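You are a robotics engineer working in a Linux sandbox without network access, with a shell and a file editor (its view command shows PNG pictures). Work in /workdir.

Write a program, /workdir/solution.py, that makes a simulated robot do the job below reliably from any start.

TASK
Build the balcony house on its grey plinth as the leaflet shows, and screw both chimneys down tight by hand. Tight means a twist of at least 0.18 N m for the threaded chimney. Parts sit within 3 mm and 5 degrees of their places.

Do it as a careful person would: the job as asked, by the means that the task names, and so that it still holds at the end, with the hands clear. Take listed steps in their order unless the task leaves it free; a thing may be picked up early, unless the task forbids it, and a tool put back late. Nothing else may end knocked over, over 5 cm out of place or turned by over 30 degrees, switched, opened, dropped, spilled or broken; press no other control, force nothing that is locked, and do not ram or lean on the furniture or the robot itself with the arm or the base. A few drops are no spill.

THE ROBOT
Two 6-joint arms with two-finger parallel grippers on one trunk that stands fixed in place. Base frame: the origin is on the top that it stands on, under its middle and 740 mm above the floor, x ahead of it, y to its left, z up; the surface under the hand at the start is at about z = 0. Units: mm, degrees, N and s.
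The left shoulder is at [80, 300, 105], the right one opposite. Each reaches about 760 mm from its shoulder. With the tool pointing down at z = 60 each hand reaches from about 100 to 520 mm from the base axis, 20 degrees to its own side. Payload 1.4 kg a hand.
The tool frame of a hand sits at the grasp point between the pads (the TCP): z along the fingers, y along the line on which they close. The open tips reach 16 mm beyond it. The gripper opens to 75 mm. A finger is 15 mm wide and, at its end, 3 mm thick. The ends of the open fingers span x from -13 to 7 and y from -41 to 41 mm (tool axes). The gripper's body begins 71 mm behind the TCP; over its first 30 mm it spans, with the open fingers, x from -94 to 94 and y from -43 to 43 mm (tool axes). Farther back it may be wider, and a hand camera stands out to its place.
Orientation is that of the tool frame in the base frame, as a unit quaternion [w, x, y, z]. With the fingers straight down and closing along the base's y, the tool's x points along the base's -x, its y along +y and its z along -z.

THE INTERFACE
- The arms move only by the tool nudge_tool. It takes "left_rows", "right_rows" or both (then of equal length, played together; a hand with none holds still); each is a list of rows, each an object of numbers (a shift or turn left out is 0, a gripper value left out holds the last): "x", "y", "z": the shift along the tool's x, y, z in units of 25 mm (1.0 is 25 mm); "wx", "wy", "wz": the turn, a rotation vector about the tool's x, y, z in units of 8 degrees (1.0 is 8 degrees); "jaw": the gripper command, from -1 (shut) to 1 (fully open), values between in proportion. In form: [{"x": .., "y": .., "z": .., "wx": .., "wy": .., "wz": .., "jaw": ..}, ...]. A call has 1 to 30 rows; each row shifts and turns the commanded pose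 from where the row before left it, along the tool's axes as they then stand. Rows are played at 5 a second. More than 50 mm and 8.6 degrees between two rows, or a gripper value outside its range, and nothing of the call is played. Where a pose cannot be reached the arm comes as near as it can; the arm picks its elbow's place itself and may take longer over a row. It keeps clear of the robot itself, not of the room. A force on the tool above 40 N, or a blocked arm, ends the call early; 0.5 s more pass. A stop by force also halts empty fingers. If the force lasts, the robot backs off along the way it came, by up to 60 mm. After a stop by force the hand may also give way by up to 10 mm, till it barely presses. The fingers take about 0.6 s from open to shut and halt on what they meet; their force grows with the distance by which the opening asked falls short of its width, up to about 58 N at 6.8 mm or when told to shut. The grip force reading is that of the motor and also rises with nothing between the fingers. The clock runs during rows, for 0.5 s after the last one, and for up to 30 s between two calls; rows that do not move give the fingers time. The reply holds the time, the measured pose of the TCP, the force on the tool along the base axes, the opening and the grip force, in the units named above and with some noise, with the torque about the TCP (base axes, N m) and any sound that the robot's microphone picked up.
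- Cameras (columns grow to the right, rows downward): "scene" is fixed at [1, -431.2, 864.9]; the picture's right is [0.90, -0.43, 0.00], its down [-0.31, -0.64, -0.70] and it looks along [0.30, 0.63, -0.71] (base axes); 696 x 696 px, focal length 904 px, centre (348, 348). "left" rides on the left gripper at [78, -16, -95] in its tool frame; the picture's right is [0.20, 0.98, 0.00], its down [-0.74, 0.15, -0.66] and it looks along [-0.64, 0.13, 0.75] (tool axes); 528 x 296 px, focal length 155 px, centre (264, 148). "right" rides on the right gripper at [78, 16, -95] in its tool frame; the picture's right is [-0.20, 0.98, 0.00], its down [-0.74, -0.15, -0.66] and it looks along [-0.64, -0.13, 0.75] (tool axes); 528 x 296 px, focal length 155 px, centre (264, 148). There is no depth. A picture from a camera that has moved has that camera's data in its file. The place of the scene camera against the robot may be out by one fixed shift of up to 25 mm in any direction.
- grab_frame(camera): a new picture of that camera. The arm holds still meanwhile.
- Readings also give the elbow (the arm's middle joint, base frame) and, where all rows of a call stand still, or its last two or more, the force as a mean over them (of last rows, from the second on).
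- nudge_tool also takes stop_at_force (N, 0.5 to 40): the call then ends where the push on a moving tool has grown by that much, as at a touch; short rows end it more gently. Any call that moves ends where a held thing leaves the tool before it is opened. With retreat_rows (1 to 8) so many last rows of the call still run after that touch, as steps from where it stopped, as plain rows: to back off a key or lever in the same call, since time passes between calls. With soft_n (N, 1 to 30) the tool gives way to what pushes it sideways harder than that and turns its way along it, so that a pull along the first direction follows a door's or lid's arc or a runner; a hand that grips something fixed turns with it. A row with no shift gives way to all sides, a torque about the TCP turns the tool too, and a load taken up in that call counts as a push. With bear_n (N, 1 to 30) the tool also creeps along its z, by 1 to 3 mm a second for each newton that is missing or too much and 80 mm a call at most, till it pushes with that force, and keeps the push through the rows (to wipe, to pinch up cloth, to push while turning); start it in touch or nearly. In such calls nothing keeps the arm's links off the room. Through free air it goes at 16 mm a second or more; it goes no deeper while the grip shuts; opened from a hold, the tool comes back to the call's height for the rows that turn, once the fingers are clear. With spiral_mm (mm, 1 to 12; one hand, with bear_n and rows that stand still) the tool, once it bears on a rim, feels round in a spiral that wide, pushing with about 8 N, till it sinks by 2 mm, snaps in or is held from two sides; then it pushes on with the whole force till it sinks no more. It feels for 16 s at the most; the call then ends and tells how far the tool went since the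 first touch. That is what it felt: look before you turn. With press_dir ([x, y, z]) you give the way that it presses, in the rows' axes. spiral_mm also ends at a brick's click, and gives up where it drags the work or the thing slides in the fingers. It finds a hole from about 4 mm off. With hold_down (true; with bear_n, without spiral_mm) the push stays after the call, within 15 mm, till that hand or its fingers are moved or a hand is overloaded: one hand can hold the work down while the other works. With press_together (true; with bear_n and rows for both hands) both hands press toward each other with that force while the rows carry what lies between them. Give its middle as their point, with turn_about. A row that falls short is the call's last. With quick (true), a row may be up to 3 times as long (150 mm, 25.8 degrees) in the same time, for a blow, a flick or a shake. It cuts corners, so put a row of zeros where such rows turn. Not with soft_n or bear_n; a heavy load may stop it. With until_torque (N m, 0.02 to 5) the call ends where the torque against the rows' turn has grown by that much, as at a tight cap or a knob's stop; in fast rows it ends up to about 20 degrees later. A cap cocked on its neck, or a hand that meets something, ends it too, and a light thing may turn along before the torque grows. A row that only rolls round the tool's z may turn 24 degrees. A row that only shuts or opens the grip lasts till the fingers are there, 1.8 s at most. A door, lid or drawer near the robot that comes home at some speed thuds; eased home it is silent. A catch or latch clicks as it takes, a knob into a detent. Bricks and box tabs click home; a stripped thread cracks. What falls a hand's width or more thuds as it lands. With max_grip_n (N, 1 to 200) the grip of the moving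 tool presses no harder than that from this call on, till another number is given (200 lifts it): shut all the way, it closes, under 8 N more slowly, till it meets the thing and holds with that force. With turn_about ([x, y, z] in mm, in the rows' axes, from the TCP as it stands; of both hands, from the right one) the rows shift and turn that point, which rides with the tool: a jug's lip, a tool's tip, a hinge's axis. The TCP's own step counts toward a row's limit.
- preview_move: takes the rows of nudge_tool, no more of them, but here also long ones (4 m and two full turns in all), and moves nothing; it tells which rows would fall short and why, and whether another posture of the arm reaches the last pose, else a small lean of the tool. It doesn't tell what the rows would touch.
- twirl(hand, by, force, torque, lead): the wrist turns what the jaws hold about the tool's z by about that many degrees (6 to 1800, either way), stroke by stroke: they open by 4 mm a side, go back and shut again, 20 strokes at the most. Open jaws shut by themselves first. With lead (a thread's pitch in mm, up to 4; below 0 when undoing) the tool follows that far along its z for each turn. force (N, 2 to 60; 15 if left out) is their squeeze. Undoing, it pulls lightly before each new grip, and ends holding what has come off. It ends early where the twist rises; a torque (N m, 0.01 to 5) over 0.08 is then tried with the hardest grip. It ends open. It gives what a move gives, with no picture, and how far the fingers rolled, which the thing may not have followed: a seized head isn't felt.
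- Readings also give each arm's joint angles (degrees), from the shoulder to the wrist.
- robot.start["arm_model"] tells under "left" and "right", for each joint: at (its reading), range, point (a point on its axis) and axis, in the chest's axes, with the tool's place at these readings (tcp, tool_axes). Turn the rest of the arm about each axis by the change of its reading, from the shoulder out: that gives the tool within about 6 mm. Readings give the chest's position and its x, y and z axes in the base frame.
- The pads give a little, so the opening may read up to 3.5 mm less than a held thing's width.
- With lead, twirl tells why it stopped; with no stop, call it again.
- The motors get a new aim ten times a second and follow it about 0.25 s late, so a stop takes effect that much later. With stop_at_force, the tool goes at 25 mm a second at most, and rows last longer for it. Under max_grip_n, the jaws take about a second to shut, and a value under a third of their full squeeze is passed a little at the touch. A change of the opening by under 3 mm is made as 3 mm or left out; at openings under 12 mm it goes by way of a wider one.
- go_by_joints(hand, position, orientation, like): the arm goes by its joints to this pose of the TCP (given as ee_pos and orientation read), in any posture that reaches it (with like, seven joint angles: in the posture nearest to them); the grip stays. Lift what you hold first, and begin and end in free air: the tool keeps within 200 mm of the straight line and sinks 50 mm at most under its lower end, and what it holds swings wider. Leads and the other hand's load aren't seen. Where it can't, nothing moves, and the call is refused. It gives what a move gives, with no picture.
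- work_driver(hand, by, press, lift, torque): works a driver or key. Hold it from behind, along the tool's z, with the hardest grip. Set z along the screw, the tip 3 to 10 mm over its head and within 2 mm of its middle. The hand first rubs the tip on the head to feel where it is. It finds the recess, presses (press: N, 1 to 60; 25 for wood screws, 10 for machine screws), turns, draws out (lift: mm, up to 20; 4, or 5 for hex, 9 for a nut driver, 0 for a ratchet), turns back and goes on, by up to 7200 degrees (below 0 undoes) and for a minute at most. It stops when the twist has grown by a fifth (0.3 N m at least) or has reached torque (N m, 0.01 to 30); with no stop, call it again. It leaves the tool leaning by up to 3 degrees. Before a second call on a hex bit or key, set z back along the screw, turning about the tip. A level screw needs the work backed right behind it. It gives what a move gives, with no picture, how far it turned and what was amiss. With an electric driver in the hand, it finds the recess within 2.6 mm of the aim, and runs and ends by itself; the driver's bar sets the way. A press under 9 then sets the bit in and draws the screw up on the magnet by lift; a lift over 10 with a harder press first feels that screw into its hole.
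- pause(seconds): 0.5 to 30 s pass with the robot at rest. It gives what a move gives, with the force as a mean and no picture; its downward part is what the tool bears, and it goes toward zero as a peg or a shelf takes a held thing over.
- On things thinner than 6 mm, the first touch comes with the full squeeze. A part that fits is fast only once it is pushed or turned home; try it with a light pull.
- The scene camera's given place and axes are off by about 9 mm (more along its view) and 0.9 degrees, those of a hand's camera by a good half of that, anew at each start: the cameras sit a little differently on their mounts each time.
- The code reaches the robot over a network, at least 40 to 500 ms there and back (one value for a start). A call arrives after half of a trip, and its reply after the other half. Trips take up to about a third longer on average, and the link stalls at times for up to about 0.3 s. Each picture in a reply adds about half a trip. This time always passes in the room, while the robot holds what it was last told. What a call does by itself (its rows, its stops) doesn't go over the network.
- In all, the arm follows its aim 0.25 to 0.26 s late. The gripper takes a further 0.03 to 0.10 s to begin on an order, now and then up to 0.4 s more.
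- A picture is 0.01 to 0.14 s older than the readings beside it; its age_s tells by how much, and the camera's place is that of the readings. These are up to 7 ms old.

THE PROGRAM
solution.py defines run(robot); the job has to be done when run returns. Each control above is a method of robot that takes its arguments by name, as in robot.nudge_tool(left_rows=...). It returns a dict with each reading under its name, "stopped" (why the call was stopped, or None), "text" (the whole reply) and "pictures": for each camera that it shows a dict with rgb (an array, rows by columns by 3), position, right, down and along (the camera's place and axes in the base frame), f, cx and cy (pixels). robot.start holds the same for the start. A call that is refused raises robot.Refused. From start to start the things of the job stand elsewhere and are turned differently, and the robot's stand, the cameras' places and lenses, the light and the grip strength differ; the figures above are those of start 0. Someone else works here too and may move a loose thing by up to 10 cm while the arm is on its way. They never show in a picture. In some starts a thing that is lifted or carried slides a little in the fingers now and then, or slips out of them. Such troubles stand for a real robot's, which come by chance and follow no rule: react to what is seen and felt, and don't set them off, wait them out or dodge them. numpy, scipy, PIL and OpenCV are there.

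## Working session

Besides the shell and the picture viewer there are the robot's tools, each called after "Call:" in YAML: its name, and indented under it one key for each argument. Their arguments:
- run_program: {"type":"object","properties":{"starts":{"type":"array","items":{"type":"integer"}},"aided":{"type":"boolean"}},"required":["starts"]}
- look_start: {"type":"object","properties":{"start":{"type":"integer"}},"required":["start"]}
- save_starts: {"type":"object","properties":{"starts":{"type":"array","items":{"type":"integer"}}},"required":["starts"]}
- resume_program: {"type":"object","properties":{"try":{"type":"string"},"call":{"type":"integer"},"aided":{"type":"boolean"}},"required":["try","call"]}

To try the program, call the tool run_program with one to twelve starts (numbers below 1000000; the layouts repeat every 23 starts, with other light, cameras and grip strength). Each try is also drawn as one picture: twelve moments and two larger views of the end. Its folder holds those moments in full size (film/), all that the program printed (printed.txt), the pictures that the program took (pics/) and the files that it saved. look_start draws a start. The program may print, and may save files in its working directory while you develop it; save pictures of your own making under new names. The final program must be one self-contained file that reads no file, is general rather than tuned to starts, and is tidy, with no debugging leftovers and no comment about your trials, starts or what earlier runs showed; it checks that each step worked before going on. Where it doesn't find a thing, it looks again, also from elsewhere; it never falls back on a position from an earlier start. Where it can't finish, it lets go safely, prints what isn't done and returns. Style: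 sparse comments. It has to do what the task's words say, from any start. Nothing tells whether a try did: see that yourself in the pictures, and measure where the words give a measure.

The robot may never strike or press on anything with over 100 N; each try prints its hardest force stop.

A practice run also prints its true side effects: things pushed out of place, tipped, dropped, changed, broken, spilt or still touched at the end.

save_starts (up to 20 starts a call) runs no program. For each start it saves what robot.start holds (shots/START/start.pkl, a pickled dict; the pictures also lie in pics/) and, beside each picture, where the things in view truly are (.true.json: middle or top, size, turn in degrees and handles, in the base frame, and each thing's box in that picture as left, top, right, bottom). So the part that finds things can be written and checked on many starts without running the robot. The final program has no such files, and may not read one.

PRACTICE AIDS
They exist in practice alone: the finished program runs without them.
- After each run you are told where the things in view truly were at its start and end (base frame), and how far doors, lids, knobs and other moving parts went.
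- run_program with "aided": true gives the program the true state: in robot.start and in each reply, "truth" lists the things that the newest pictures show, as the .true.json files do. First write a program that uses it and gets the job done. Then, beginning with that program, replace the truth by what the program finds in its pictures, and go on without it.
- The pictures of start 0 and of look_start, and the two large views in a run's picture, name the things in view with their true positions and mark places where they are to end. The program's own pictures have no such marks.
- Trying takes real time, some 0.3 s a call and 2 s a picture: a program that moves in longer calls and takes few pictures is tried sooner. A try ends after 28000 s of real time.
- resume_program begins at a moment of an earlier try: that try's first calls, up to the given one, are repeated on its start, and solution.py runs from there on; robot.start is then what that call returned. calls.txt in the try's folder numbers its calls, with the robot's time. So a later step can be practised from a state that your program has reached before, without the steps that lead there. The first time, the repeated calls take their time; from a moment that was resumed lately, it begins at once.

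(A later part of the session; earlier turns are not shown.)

Call:
run_program:
  starts: [105,110,111,114,115,116,117,118,119,120,121,122]
  aided: true

```text
start 105: the program ran to its end; ended at 864 s after 418 calls; force stops 0; side effects: none; picture: runs/033_start105/film.png
truly, at the start (base frame, mm): house plinth middle [412.0, -198.0, 106.0], turned 57.0 degrees; ground storey middle [142.0, 91.0, 35.0], turned -96.0 degrees; balcony floor middle [283.0, 15.0, 9.0], turned 30.0 degrees; upper storey middle [542.0, 107.0, 36.0], turned -20.0 degrees; tiled roof middle [326.0, 234.0, 18.0], turned -86.0 degrees; house door middle [430.0, -405.0, 38.0], turned -90.0 degrees; balcony shutter middle [430.0, -347.0, 38.0], turned -90.0 degrees; balcony shutter middle [430.0, -463.0, 38.0], turned -90.0 degrees; baluster middle [418.0, -499.0, 20.0], turned 15.0 degrees; baluster middle [282.0, -262.0, 20.0], turned -77.0 degrees; baluster middle [235.0, -399.0, 20.0], turned 28.0 degrees; baluster middle [260.0, -332.0, 20.0], turned 66.0 degrees; handrail middle [426.0, 4.0, 6.0], turned -80.0 degrees; threaded chimney middle [160.0, -216.0, 15.0], turned 9.0 degrees; threaded chimney middle [238.0, -287.0, 15.0], turned 13.0 degrees; lacquer tin middle [490.0, 345.0, 31.0], turned -90.0 degrees
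truly, at the end (base frame, mm): house plinth middle [388.0, -186.0, 106.0], turned -14.0 degrees; ground storey middle [394.0, -159.0, 55.0], turned -14.0 degrees; balcony floor middle [388.0, -181.0, 99.0], turned -14.0 degrees; upper storey middle [394.0, -159.0, 133.0], turned -14.0 degrees; tiled roof middle [326.0, 234.0, 18.0], turned -86.0 degrees; balcony shutter middle [430.0, -347.0, 38.0], turned -90.0 degrees; balcony shutter middle [430.0, -463.0, 38.0], turned -90.0 degrees; baluster middle [418.0, -499.0, 20.0], turned 15.0 degrees; baluster middle [282.0, -262.0, 20.0], turned -77.0 degrees; baluster middle [235.0, -399.0, 20.0], turned 28.0 degrees; baluster middle [260.0, -332.0, 20.0], turned 66.0 degrees; handrail middle [426.0, 4.0, 6.0], turned -80.0 degrees; threaded chimney middle [160.0, -216.0, 15.0], turned 9.0 degrees; threaded chimney middle [238.0, -287.0, 15.0], turned 13.0 degrees; leaflet middle [634.0, -187.0, 133.0], turned -91.0 degrees
Setback: the ground storey slipped out of the fingers
Setback: the floor slipped out of the fingers
Setback: the upper storey is not where it was

start 110: the program ran to its end; ended at 312 s after 196 calls; force stops 0; side effects: none; picture: runs/033_start110/film.png
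truly, at the start (base frame, mm): house plinth middle [353.0, 82.0, 106.0], turned -71.0 degrees; ground storey middle [180.0, 473.0, 35.0], turned 131.0 degrees; balcony floor middle [313.0, 306.0, 9.0], turned 18.0 degrees; upper storey middle [513.0, 414.0, 36.0], turned 27.0 degrees; tiled roof middle [359.0, 522.0, 18.0], turned 77.0 degrees; house door middle [430.0, -105.0, 38.0], turned -90.0 degrees; balcony shutter middle [430.0, -47.0, 38.0], turned -90.0 degrees; balcony shutter middle [430.0, -163.0, 38.0], turned -90.0 degrees; baluster middle [341.0, 212.0, 20.0], turned -137.0 degrees; baluster middle [205.0, 167.0, 20.0], turned -24.0 degrees; baluster middle [243.0, 47.0, 20.0], turned 88.0 degrees; baluster middle [253.0, -158.0, 20.0], turned -77.0 degrees; handrail middle [486.0, 241.0, 6.0], turned -90.0 degrees; threaded chimney middle [198.0, 96.0, 15.0], turned 52.0 degrees; threaded chimney middle [148.0, 85.0, 15.0], turned 82.0 degrees; bus roof middle [380.0, -305.0, 13.0], turned 0.0 degrees
truly, at the end (base frame, mm): house plinth middle [353.0, 82.0, 106.0], turned -71.0 degrees; ground storey middle [378.0, 91.0, 55.0], turned -72.0 degrees; balcony floor middle [313.0, 306.0, 9.0], turned 18.0 degrees; upper storey middle [513.0, 414.0, 36.0], turned 27.0 degrees; tiled roof middle [359.0, 522.0, 18.0], turned 77.0 degrees; house door middle [430.0, -105.0, 38.0], turned -90.0 degrees; balcony shutter middle [430.0, -47.0, 38.0], turned -90.0 degrees; balcony shutter middle [430.0, -163.0, 38.0], turned -90.0 degrees; baluster middle [341.0, 212.0, 20.0], turned -137.0 degrees; baluster middle [205.0, 167.0, 20.0], turned -24.0 degrees; baluster middle [243.0, 47.0, 20.0], turned 88.0 degrees; baluster middle [253.0, -158.0,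 20.0], turned -77.0 degrees; handrail middle [486.0, 241.0, 6.0], turned -90.0 degrees; threaded chimney middle [198.0, 96.0, 15.0], turned 52.0 degrees; threaded chimney middle [148.0, 85.0, 15.0], turned 82.0 degrees; leaflet middle [627.0, 97.0, 133.0], turned -89.0 degrees
Setback: the ground storey does not sit in the fingers as it should

start 111: the program ran to its end; ended at 566 s after 326 calls; force stops 0; side effects: none; picture: runs/033_start111/film.png
truly, at the start (base frame, mm): house plinth middle [445.0, -217.0, 106.0], turned -108.0 degrees; ground storey middle [273.0, 269.0, 35.0], turned 137.0 degrees; balcony floor middle [266.0, -21.0, 9.0], turned -97.0 degrees; upper storey middle [479.0, -11.0, 36.0], turned 70.0 degrees; tiled roof middle [525.0, 189.0, 18.0], turned 152.0 degrees; house door middle [430.0, -405.0, 38.0], turned -90.0 degrees; balcony shutter middle [430.0, -347.0, 38.0], turned -90.0 degrees; balcony shutter middle [430.0, -463.0, 38.0], turned -90.0 degrees; baluster middle [224.0, -509.0, 20.0], turned -92.0 degrees; baluster middle [308.0, -326.0, 20.0], turned 136.0 degrees; baluster middle [394.0, -520.0, 20.0], turned 128.0 degrees; baluster middle [512.0, -397.0, 20.0], turned 162.0 degrees; handrail middle [374.0, 3.0, 6.0], turned -84.0 degrees; threaded chimney middle [276.0, -185.0, 15.0], turned 98.0 degrees; threaded chimney middle [242.0, -371.0, 15.0], turned -32.0 degrees; bus bonnet middle [222.0, -605.0, 14.0], turned -90.0 degrees
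truly, at the end (base frame, mm): house plinth middle [416.0, -197.0, 106.0], turned -125.0 degrees; ground storey middle [440.0, -213.0, 55.0], turned -125.0 degrees; balcony floor middle [421.0, -201.0, 99.0], turned -124.0 degrees; upper storey middle [439.0, -213.0, 133.0], turned -124.0 degrees; tiled roof middle [525.0, 189.0, 18.0], turned 152.0 degrees; house door middle [428.0, -205.0, 57.0], turned -125.0 degrees; balcony shutter middle [430.0, -347.0, 38.0], turned -90.0 degrees; balcony shutter middle [430.0, -463.0, 38.0], turned -90.0 degrees; baluster middle [224.0, -509.0, 20.0], turned -92.0 degrees; baluster middle [308.0, -326.0, 20.0], turned 136.0 degrees; baluster middle [394.0, -520.0, 20.0], turned 128.0 degrees; handrail middle [374.0, 3.0, 6.0], turned -84.0 degrees; threaded chimney middle [276.0, -185.0, 15.0], turned 98.0 degrees; threaded chimney middle [242.0, -371.0, 15.0], turned -32.0 degrees; leaflet middle [639.0, -200.0, 133.0], turned -90.0 degrees; bus roof middle [380.0, -605.0, 13.0], turned 0.0 degrees
Setback: the plinth is not where it was
Setback: the ground storey is not where it was
Setback: the right arm fell short of its aim
Setback: the right arm fell short of its aim

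start 114: the program ran to its end; ended at 355 s after 204 calls; force stops 0; side effects: none; picture: runs/033_start114/film.png
truly, at the start (base frame, mm): house plinth middle [425.0, 123.0, 106.0], turned 16.0 degrees; ground storey middle [89.0, 445.0, 35.0], turned 130.0 degrees; balcony floor middle [314.0, 325.0, 9.0], turned -86.0 degrees; upper storey middle [426.0, 319.0, 36.0], turned -107.0 degrees; tiled roof middle [368.0, 531.0, 18.0], turned -90.0 degrees; house door middle [430.0, -105.0, 38.0], turned -90.0 degrees; balcony shutter middle [430.0, -47.0, 38.0], turned -90.0 degrees; balcony shutter middle [430.0, -163.0, 38.0], turned -90.0 degrees; baluster middle [309.0, -164.0, 20.0], turned 96.0 degrees; baluster middle [275.0, 69.0, 20.0], turned -6.0 degrees; baluster middle [492.0, -78.0, 20.0], turned -165.0 degrees; baluster middle [513.0, -145.0, 20.0], turned -69.0 degrees; handrail middle [453.0, -2.0, 6.0], turned -7.0 degrees; threaded chimney middle [216.0, 144.0, 15.0], turned 125.0 degrees; threaded chimney middle [285.0, 206.0, 15.0], turned 13.0 degrees; bus roof middle [380.0, -305.0, 13.0], turned 0.0 degrees
truly, at the end (base frame, mm): house plinth middle [413.0, 138.0, 106.0], turned -59.0 degrees; ground storey middle [437.0, 152.0, 55.0], turned -60.0 degrees; balcony floor middle [314.0, 325.0, 9.0], turned -86.0 degrees; upper storey middle [426.0, 319.0, 36.0], turned -107.0 degrees; tiled roof middle [368.0, 531.0, 18.0], turned -90.0 degrees; house door middle [424.0, 144.0, 57.0], turned -60.0 degrees; balcony shutter middle [430.0, -47.0, 38.0], turned -90.0 degrees; balcony shutter middle [430.0, -163.0, 38.0], turned -90.0 degrees; baluster middle [309.0, -164.0, 20.0], turned 96.0 degrees;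 baluster middle [275.0, 69.0, 20.0], turned -6.0 degrees; baluster middle [492.0, -78.0, 20.0], turned -165.0 degrees; baluster middle [513.0, -145.0, 20.0], turned -69.0 degrees; handrail middle [453.0, -2.0, 6.0], turned -7.0 degrees; threaded chimney middle [216.0, 144.0, 15.0], turned 125.0 degrees; threaded chimney middle [285.0, 206.0, 15.0], turned 13.0 degrees; leaflet middle [639.0, 100.0, 133.0], turned -90.0 degrees

start 115: the program ran to its end; ended at 1052 s after 800 calls; force stops 0; side effects: none; picture: runs/033_start115/film.png
truly, at the start (base frame, mm): house plinth middle [428.0, 203.0, 106.0], turned 176.0 degrees; ground storey middle [123.0, 483.0, 35.0], turned 105.0 degrees; balcony floor middle [238.0, 409.0, 9.0], turned -92.0 degrees; upper storey middle [452.0, 362.0, 36.0], turned -54.0 degrees; tiled roof middle [484.0, 558.0, 18.0], turned -113.0 degrees; house door middle [430.0, -5.0, 38.0], turned -90.0 degrees; balcony shutter middle [430.0, 53.0, 38.0], turned -90.0 degrees; balcony shutter middle [430.0, -63.0, 38.0], turned -90.0 degrees; baluster middle [303.0, 235.0, 20.0], turned -113.0 degrees; baluster middle [239.0, 127.0, 20.0], turned -104.0 degrees; baluster middle [501.0, 4.0, 20.0], turned 94.0 degrees; baluster middle [465.0, 81.0, 20.0], turned -96.0 degrees; handrail middle [160.0, 680.0, 6.0], turned -125.0 degrees; threaded chimney middle [216.0, 249.0, 15.0], turned 14.0 degrees; threaded chimney middle [298.0, 35.0, 15.0], turned -2.0 degrees; bus bumper middle [407.0, -286.0, 7.0], turned -90.0 degrees
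truly, at the end (base frame, mm): house plinth middle [422.0, 180.0, 106.0], turned -166.0 degrees; ground storey middle [428.0, 153.0, 55.0], turned -167.0 degrees; balcony floor middle [423.0, 174.0, 99.0], turned -167.0 degrees; upper storey middle [428.0, 154.0, 133.0], turned -166.0 degrees; tiled roof middle [429.0, 154.0, 187.0], turned -166.0 degrees; house door middle [424.0, 168.0, 57.0], turned -167.0 degrees; balcony shutter middle [454.0, 176.0, 133.0], turned -166.0 degrees; balcony shutter middle [396.0, 161.0, 133.0], turned -166.0 degrees; baluster middle [431.0, 215.0, 118.0], turned -67.0 degrees; baluster middle [396.0, 207.0, 118.0], turned 151.0 degrees; baluster middle [362.0, 198.0, 118.0], turned 137.0 degrees; baluster middle [466.0, 224.0, 118.0], turned -108.0 degrees; handrail middle [414.0, 212.0, 135.0], turned -166.0 degrees; threaded chimney middle [385.0, 142.0, 220.0], turned -82.0 degrees; threaded chimney middle [473.0, 164.0, 220.0], turned -32.0 degrees; bus chassis middle [215.0, -480.0, 19.0], turned -90.0 degrees
The house is built and both chimneys are tight.

start 116: the program ran to its end; ended at 1266 s after 1076 calls; force stops 0; side effects: none; picture: runs/033_start116/film.png
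truly, at the start (base frame, mm): house plinth middle [384.0, -216.0, 106.0], turned -91.0 degrees; ground storey middle [114.0, -7.0, 35.0], turned 96.0 degrees; balcony floor middle [348.0, 7.0, 9.0], turned -92.0 degrees; upper storey middle [498.0, -169.0, 36.0], turned -94.0 degrees; tiled roof middle [513.0, 127.0, 18.0], turned 30.0 degrees; house door middle [430.0, -405.0, 38.0], turned -90.0 degrees; balcony shutter middle [430.0, -347.0, 38.0], turned -90.0 degrees; balcony shutter middle [430.0, -463.0, 38.0], turned -90.0 degrees; baluster middle [557.0, -494.0, 20.0], turned 163.0 degrees; baluster middle [497.0, -320.0, 20.0], turned -62.0 degrees; baluster middle [271.0, -176.0, 20.0], turned -49.0 degrees; baluster middle [605.0, -444.0, 20.0], turned 168.0 degrees; handrail middle [338.0, 185.0, 6.0], turned 119.0 degrees; threaded chimney middle [244.0, -223.0, 15.0], turned 150.0 degrees; threaded chimney middle [285.0, -363.0, 15.0], turned 92.0 degrees; lacquer tin middle [490.0, 345.0, 31.0], turned -90.0 degrees
truly, at the end (base frame, mm): house plinth middle [394.0, -197.0, 106.0], turned -126.0 degrees; ground storey middle [418.0, -214.0, 55.0], turned -126.0 degrees; balcony floor middle [400.0, -200.0, 99.0], turned -126.0 degrees; upper storey middle [417.0, -213.0, 133.0], turned -126.0 degrees; tiled roof middle [417.0, -213.0, 187.0], turned 54.0 degrees; baluster middle [338.0, -222.0, 118.0], turned -136.0 degrees; baluster middle [401.0, -134.0, 118.0], turned -48.0 degrees; handrail middle [370.0, -178.0, 135.0], turned 54.0 degrees; threaded chimney middle [443.0, -177.0, 220.0], turned 57.0 degrees; threaded chimney middle [391.0, -250.0, 220.0], turned 48.0 degrees; bus bonnet middle [222.0, -605.0, 14.0], turned -90.0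 degrees; wheel set middle [225.0, -688.0, 20.0], turned -90.0 degrees; wheel set middle [317.0, -688.0, 20.0], turned -90.0 degrees; bus roof middle [380.0, -605.0, 13.0], turned 0.0 degrees; bus bumper middle [407.0, -686.0, 7.0], turned -90.0 degrees; bus chassis middle [215.0, -880.0, 19.0], turned -90.0 degrees
Setback: the baluster could not be reached
The house is built and both chimneys are tight.

start 117: the program ran to its end; ended at 1434 s after 844 calls; force stops 0; side effects: none; picture: runs/033_start117/film.png
truly, at the start (base frame, mm): house plinth middle [363.0, 122.0, 106.0], turned -91.0 degrees; ground storey middle [254.0, 496.0, 35.0], turned -111.0 degrees; balcony floor middle [210.0, 302.0, 9.0], turned 161.0 degrees; upper storey middle [617.0, 406.0, 36.0], turned -43.0 degrees; tiled roof middle [409.0, 497.0, 18.0], turned -71.0 degrees; house door middle [430.0, -105.0, 38.0], turned -90.0 degrees; balcony shutter middle [430.0, -47.0, 38.0], turned -90.0 degrees; balcony shutter middle [430.0, -163.0, 38.0], turned -90.0 degrees; baluster middle [510.0, 141.0, 20.0], turned 120.0 degrees; baluster middle [378.0, 294.0, 20.0], turned 1.0 degrees; baluster middle [379.0, 11.0, 20.0], turned 159.0 degrees; baluster middle [318.0, 11.0, 20.0], turned -10.0 degrees; handrail middle [467.0, 245.0, 6.0], turned -98.0 degrees; threaded chimney middle [225.0, 13.0, 15.0], turned 13.0 degrees; threaded chimney middle [216.0, 85.0, 15.0], turned -97.0 degrees; bus roof middle [380.0, -305.0, 13.0], turned 0.0 degrees
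truly, at the end (base frame, mm): house plinth middle [370.0, 133.0, 106.0], turned -74.0 degrees; ground storey middle [398.0, 140.0, 55.0], turned -74.0 degrees; balcony floor middle [375.0, 135.0, 99.0], turned -74.0 degrees; upper storey middle [397.0, 139.0, 133.0], turned -74.0 degrees; tiled roof middle [398.0, 140.0, 187.0], turned 106.0 degrees; house door middle [383.0, 136.0, 57.0], turned -74.0 degrees; balcony shutter middle [375.0, 164.0, 133.0], turned -74.0 degrees; balcony shutter middle [391.0, 106.0, 133.0], turned -74.0 degrees; baluster middle [355.0, 72.0, 118.0], turned 126.0 degrees; baluster middle [324.0, 176.0, 118.0], turned -179.0 degrees; baluster middle [345.0, 106.0, 118.0], turned 153.0 degrees; baluster middle [334.0, 141.0, 118.0], turned -6.0 degrees; handrail middle [339.0, 123.0, 135.0], turned 106.0 degrees; threaded chimney middle [410.0, 97.0, 220.0], turned 51.0 degrees; threaded chimney middle [385.0, 184.0, 220.0], turned -115.0 degrees; bus chassis middle [215.0, -580.0, 19.0], turned -90.0 degrees
Setback: the floor slipped out of the fingers
The house is built and both chimneys are tight.

start 118: the program ran to its end; ended at 1201 s after 869 calls; force stops 0; side effects: none; picture: runs/033_start118/film.png
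truly, at the start (base frame, mm): house plinth middle [365.0, -190.0, 106.0], turned 2.0 degrees; ground storey middle [171.0, 199.0, 35.0], turned 72.0 degrees; balcony floor middle [268.0, 33.0, 9.0], turned 18.0 degrees; upper storey middle [479.0, 11.0, 36.0], turned -97.0 degrees; tiled roof middle [373.0, 252.0, 18.0], turned -73.0 degrees; house door middle [430.0, -405.0, 38.0], turned -90.0 degrees; balcony shutter middle [430.0, -347.0, 38.0], turned -90.0 degrees; balcony shutter middle [430.0, -463.0, 38.0], turned -90.0 degrees; baluster middle [299.0, -288.0, 20.0], turned -50.0 degrees; baluster middle [314.0, -343.0, 20.0], turned 97.0 degrees; baluster middle [509.0, -256.0, 20.0], turned 107.0 degrees; handrail middle [418.0, -13.0, 6.0], turned -90.0 degrees; threaded chimney middle [170.0, -194.0, 15.0], turned -61.0 degrees; threaded chimney middle [221.0, -168.0, 15.0], turned -138.0 degrees; lacquer tin middle [490.0, 345.0, 31.0], turned -90.0 degrees; lacquer tin middle [590.0, 330.0, 31.0], turned -90.0 degrees
truly, at the end (base frame, mm): house plinth middle [384.0, -178.0, 106.0], turned -14.0 degrees; ground storey middle [391.0, -151.0, 55.0], turned -14.0 degrees; balcony floor middle [385.0, -173.0, 99.0], turned -14.0 degrees; upper storey middle [391.0, -152.0, 133.0], turned -14.0 degrees; tiled roof middle [390.0, -151.0, 187.0], turned 166.0 degrees; baluster middle [323.0, -197.0, 118.0], turned -120.0 degrees; handrail middle [376.0, -211.0, 135.0], turned 166.0 degrees; threaded chimney middle [434.0, -162.0, 220.0], turned -14.0 degrees; threaded chimney middle [347.0, -140.0, 220.0], turned -107.0 degrees; bus bonnet middle [222.0, -605.0, 14.0], turned -90.0 degrees; wheel set middle [225.0, -688.0, 20.0], turned -90.0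 degrees; wheel set middle [317.0, -688.0, 20.0], turned -90.0 degrees; bus roof middle [380.0, -605.0, 13.0], turned 0.0 degrees; bus bumper middle [407.0, -686.0, 7.0], turned -90.0 degrees; bus chassis middle [215.0, -880.0, 19.0], turned -90.0 degrees
Setback: a part has been moved
The house is built and both chimneys are tight.

start 119: the program ran to its end; ended at 1147 s after 855 calls; force stops 0; side effects: none; picture: runs/033_start119/film.png
truly, at the start (base frame, mm): house plinth middle [412.0, -196.0, 106.0], turned -105.0 degrees; ground storey middle [182.0, 181.0, 35.0], turned 90.0 degrees; balcony floor middle [296.0, 1.0, 9.0], turned -93.0 degrees; upper storey middle [470.0, 23.0, 36.0], turned -88.0 degrees; tiled roof middle [364.0, 216.0, 18.0], turned -112.0 degrees; house door middle [430.0, -405.0, 38.0], turned -90.0 degrees; balcony shutter middle [430.0, -347.0, 38.0], turned -90.0 degrees; baluster middle [277.0, -355.0, 20.0], turned 152.0 degrees; baluster middle [258.0, -182.0, 20.0], turned 43.0 degrees; baluster middle [319.0, -390.0, 6.0], turned -90.0 degrees; baluster middle [228.0, -251.0, 20.0], turned 45.0 degrees; handrail middle [416.0, 24.0, 6.0], turned 88.0 degrees; threaded chimney middle [161.0, -108.0, 15.0], turned 101.0 degrees; threaded chimney middle [218.0, -349.0, 15.0], turned -124.0 degrees; lacquer tin middle [490.0, 345.0, 31.0], turned -90.0 degrees; lacquer tin middle [590.0, 330.0, 31.0], turned -90.0 degrees
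truly, at the end (base frame, mm): house plinth middle [390.0, -184.0, 106.0], turned -125.0 degrees; ground storey middle [414.0, -199.0, 55.0], turned -124.0 degrees; balcony floor middle [394.0, -188.0, 99.0], turned -124.0 degrees; upper storey middle [413.0, -199.0, 133.0], turned -124.0 degrees; tiled roof middle [413.0, -199.0, 187.0], turned -125.0 degrees; house door middle [402.0, -191.0, 57.0], turned -124.0 degrees; balcony shutter middle [419.0, -166.0, 133.0], turned -124.0 degrees; balcony shutter middle [384.0, -215.0, 133.0], turned -124.0 degrees; baluster middle [353.0, -182.0, 118.0], turned 173.0 degrees; baluster middle [393.0, -122.0, 118.0], turned 24.0 degrees; baluster middle [333.0, -212.0, 118.0], turned 10.0 degrees; baluster middle [373.0, -151.0, 118.0], turned 105.0 degrees; handrail middle [363.0, -167.0, 135.0], turned 56.0 degrees; threaded chimney middle [439.0, -163.0, 220.0], turned 57.0 degrees; threaded chimney middle [388.0, -237.0, 220.0], turned -83.0 degrees; bus bonnet middle [222.0, -605.0, 14.0], turned -90.0 degrees
The house is built and both chimneys are tight.

start 120: the program ran to its end; ended at 2685 s after 2439 calls; force stops 0; side effects: none; picture: runs/033_start120/film.png
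truly, at the start (base frame, mm): house plinth middle [399.0, 206.0, 106.0], turned -90.0 degrees; ground storey middle [177.0, 405.0, 35.0], turned 67.0 degrees; balcony floor middle [348.0, 408.0, 9.0], turned 168.0 degrees; upper storey middle [291.0, 575.0, 36.0], turned 108.0 degrees; tiled roof middle [400.0, 605.0, 18.0], turned -90.0 degrees; house door middle [430.0, -5.0, 38.0], turned -90.0 degrees; balcony shutter middle [430.0, 53.0, 38.0], turned -90.0 degrees; balcony shutter middle [430.0, -63.0, 38.0], turned -90.0 degrees; baluster middle [478.0, 345.0, 20.0], turned -97.0 degrees; baluster middle [485.0, 85.0, 20.0], turned 100.0 degrees; baluster middle [251.0, 52.0, 20.0], turned 115.0 degrees; baluster middle [268.0, 171.0, 20.0], turned 40.0 degrees; handrail middle [504.0, 606.0, 6.0], turned -92.0 degrees; threaded chimney middle [181.0, 117.0, 15.0], turned 76.0 degrees; threaded chimney middle [292.0, 95.0, 15.0], turned 17.0 degrees; bus bumper middle [407.0, -286.0, 7.0], turned -90.0 degrees
truly, at the end (base frame, mm): house plinth middle [389.0, 206.0, 106.0], turned -50.0 degrees; ground storey middle [411.0, 224.0, 55.0], turned 130.0 degrees; balcony floor middle [348.0, 408.0, 9.0], turned 168.0 degrees; upper storey middle [291.0, 575.0, 36.0], turned 108.0 degrees; tiled roof middle [400.0, 605.0, 18.0], turned -90.0 degrees; house door middle [136.0, -22.0, 32.0], turned -47.0 degrees; balcony shutter middle [430.0, 53.0, 38.0], turned -90.0 degrees; balcony shutter middle [430.0, -63.0, 38.0], turned -90.0 degrees; baluster middle [478.0, 345.0, 20.0], turned -97.0 degrees; baluster middle [485.0, 85.0, 20.0], turned 100.0 degrees; baluster middle [251.0, 52.0, 20.0], turned 115.0 degrees; baluster middle [268.0, 171.0,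 20.0], turned 40.0 degrees; handrail middle [504.0, 606.0, 6.0], turned -92.0 degrees; threaded chimney middle [181.0, 117.0, 15.0], turned 76.0 degrees; threaded chimney middle [292.0, 95.0, 15.0], turned 17.0 degrees; wheel set middle [225.0, -288.0, 20.0], turned -90.0 degrees
Setback: the left arm fell short of its aim
Setback: the ground storey has slid in the fingers, or its place has moved
Setback: the ground storey slipped out of the fingers
Setback: the door slipped out of the fingers
Setback: the door would not go in
Setback: the door would not go in
Setback: the door is not where it was
Setback: the door would not go in
Setback: the door would not go in
Setback: the door is not where it was
Setback: the door would not go in
Setback: the door has slid in the fingers, or its place has moved
Setback: the door would not go in
Setback: the door would not go in
Setback: the door would not go in
Setback: the door would not go in
Not done: door not fitted, floor not fitted, upper storey not fitted, shutter not fitted, shutter not fitted, baluster not fitted, baluster not fitted, baluster not fitted, baluster not fitted, handrail not fitted, roof not fitted, chimney not fitted, chimney not fitted

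start 121: the program ran to its end; ended at 1494 s after 911 calls; force stops 0; side effects: none; picture: runs/033_start121/film.png
truly, at the start (base frame, mm): house plinth middle [408.0, 184.0, 106.0], turned -88.0 degrees; ground storey middle [156.0, 621.0, 35.0], turned -44.0 degrees; balcony floor middle [297.0, 469.0, 9.0], turned -96.0 degrees; upper storey middle [487.0, 542.0, 36.0], turned -100.0 degrees; tiled roof middle [343.0, 670.0, 18.0], turned 114.0 degrees; house door middle [430.0, -5.0, 38.0], turned -90.0 degrees; balcony shutter middle [430.0, 53.0, 38.0], turned -90.0 degrees; balcony shutter middle [430.0, -63.0, 38.0], turned -90.0 degrees; baluster middle [172.0, 196.0, 20.0], turned -152.0 degrees; baluster middle [204.0, 169.0, 20.0], turned -171.0 degrees; baluster middle [508.0, 54.0, 20.0], turned -107.0 degrees; baluster middle [502.0, 111.0, 20.0], turned -91.0 degrees; handrail middle [473.0, 361.0, 6.0], turned -69.0 degrees; threaded chimney middle [257.0, 317.0, 15.0], turned -136.0 degrees; threaded chimney middle [313.0, 99.0, 15.0], turned -3.0 degrees; bus bumper middle [407.0, -286.0, 7.0], turned -90.0 degrees
truly, at the end (base frame, mm): house plinth middle [403.0, 210.0, 106.0], turned -54.0 degrees; ground storey middle [427.0, 226.0, 55.0], turned -54.0 degrees; balcony floor middle [407.0, 212.0, 99.0], turned -54.0 degrees; upper storey middle [426.0, 226.0, 133.0], turned -54.0 degrees; tiled roof middle [426.0, 226.0, 187.0], turned -54.0 degrees; house door middle [414.0, 216.0, 57.0], turned -54.0 degrees; balcony shutter middle [396.0, 242.0, 133.0], turned -54.0 degrees; balcony shutter middle [431.0, 193.0, 133.0], turned -54.0 degrees; baluster middle [409.0, 147.0, 118.0], turned 171.0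 degrees; baluster middle [345.0, 234.0, 118.0], turned 99.0 degrees; baluster middle [388.0, 176.0, 118.0], turned -116.0 degrees; baluster middle [366.0, 206.0, 118.0], turned -155.0 degrees; handrail middle [377.0, 190.0, 135.0], turned -54.0 degrees; threaded chimney middle [399.0, 262.0, 220.0], turned 131.0 degrees; threaded chimney middle [452.0, 190.0, 220.0], turned -58.0 degrees
Setback: the roof is not where it was
The house is built and both chimneys are tight.

start 122: the program ran to its end; ended at 1388 s after 986 calls; force stops 0; side effects: none; picture: runs/033_start122/film.png
truly, at the start (base frame, mm): house plinth middle [378.0, -181.0, 106.0], turned 27.0 degrees; ground storey middle [237.0, 196.0, 35.0], turned 60.0 degrees; balcony floor middle [318.0, 7.0, 9.0], turned -90.0 degrees; upper storey middle [497.0, 75.0, 36.0], turned -177.0 degrees; tiled roof middle [379.0, 269.0, 18.0], turned 86.0 degrees; house door middle [430.0, -405.0, 38.0], turned -90.0 degrees; balcony shutter middle [430.0, -347.0, 38.0], turned -90.0 degrees; balcony shutter middle [430.0, -463.0, 38.0], turned -90.0 degrees; baluster middle [481.0, -514.0, 20.0], turned -62.0 degrees; baluster middle [225.0, -283.0, 20.0], turned -136.0 degrees; baluster middle [473.0, -359.0, 20.0], turned -126.0 degrees; baluster middle [556.0, -498.0, 20.0], turned 82.0 degrees; handrail middle [162.0, -131.0, 6.0], turned -78.0 degrees; threaded chimney middle [239.0, -149.0, 15.0], turned -106.0 degrees; threaded chimney middle [284.0, -338.0, 15.0], turned -21.0 degrees; lacquer tin middle [490.0, 345.0, 31.0], turned -90.0 degrees
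truly, at the end (base frame, mm): house plinth middle [378.0, -179.0, 106.0], turned -15.0 degrees; ground storey middle [384.0, -152.0, 55.0], turned -14.0 degrees; balcony floor middle [379.0, -174.0, 99.0], turned -14.0 degrees; upper storey middle [384.0, -152.0, 133.0], turned -14.0 degrees; tiled roof middle [384.0, -152.0, 187.0], turned 166.0 degrees; house door middle [380.0, -166.0, 57.0], turned -14.0 degrees; balcony shutter middle [352.0, -161.0, 133.0], turned -14.0 degrees; baluster middle [318.0, -198.0, 118.0], turned 159.0 degrees; baluster middle [352.0, -206.0, 118.0], turned -113.0 degrees; baluster middle [422.0, -223.0, 118.0], turned 96.0 degrees; handrail middle [369.0, -211.0, 135.0], turned 166.0 degrees; bus bonnet middle [222.0, -605.0, 14.0], turned -90.0 degrees; wheel set middle [225.0, -688.0, 20.0], turned -90.0 degrees; wheel set middle [317.0, -688.0, 20.0], turned -90.0 degrees; bus roof middle [380.0, -605.0, 13.0], turned 0.0 degrees; bus bumper middle [407.0, -686.0, 7.0], turned -90.0 degrees
Setback: the ground storey is not where it was
Setback: the right arm fell short of its aim
Setback: the right arm fell short of its aim
The house is built and both chimneys are tight.
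```

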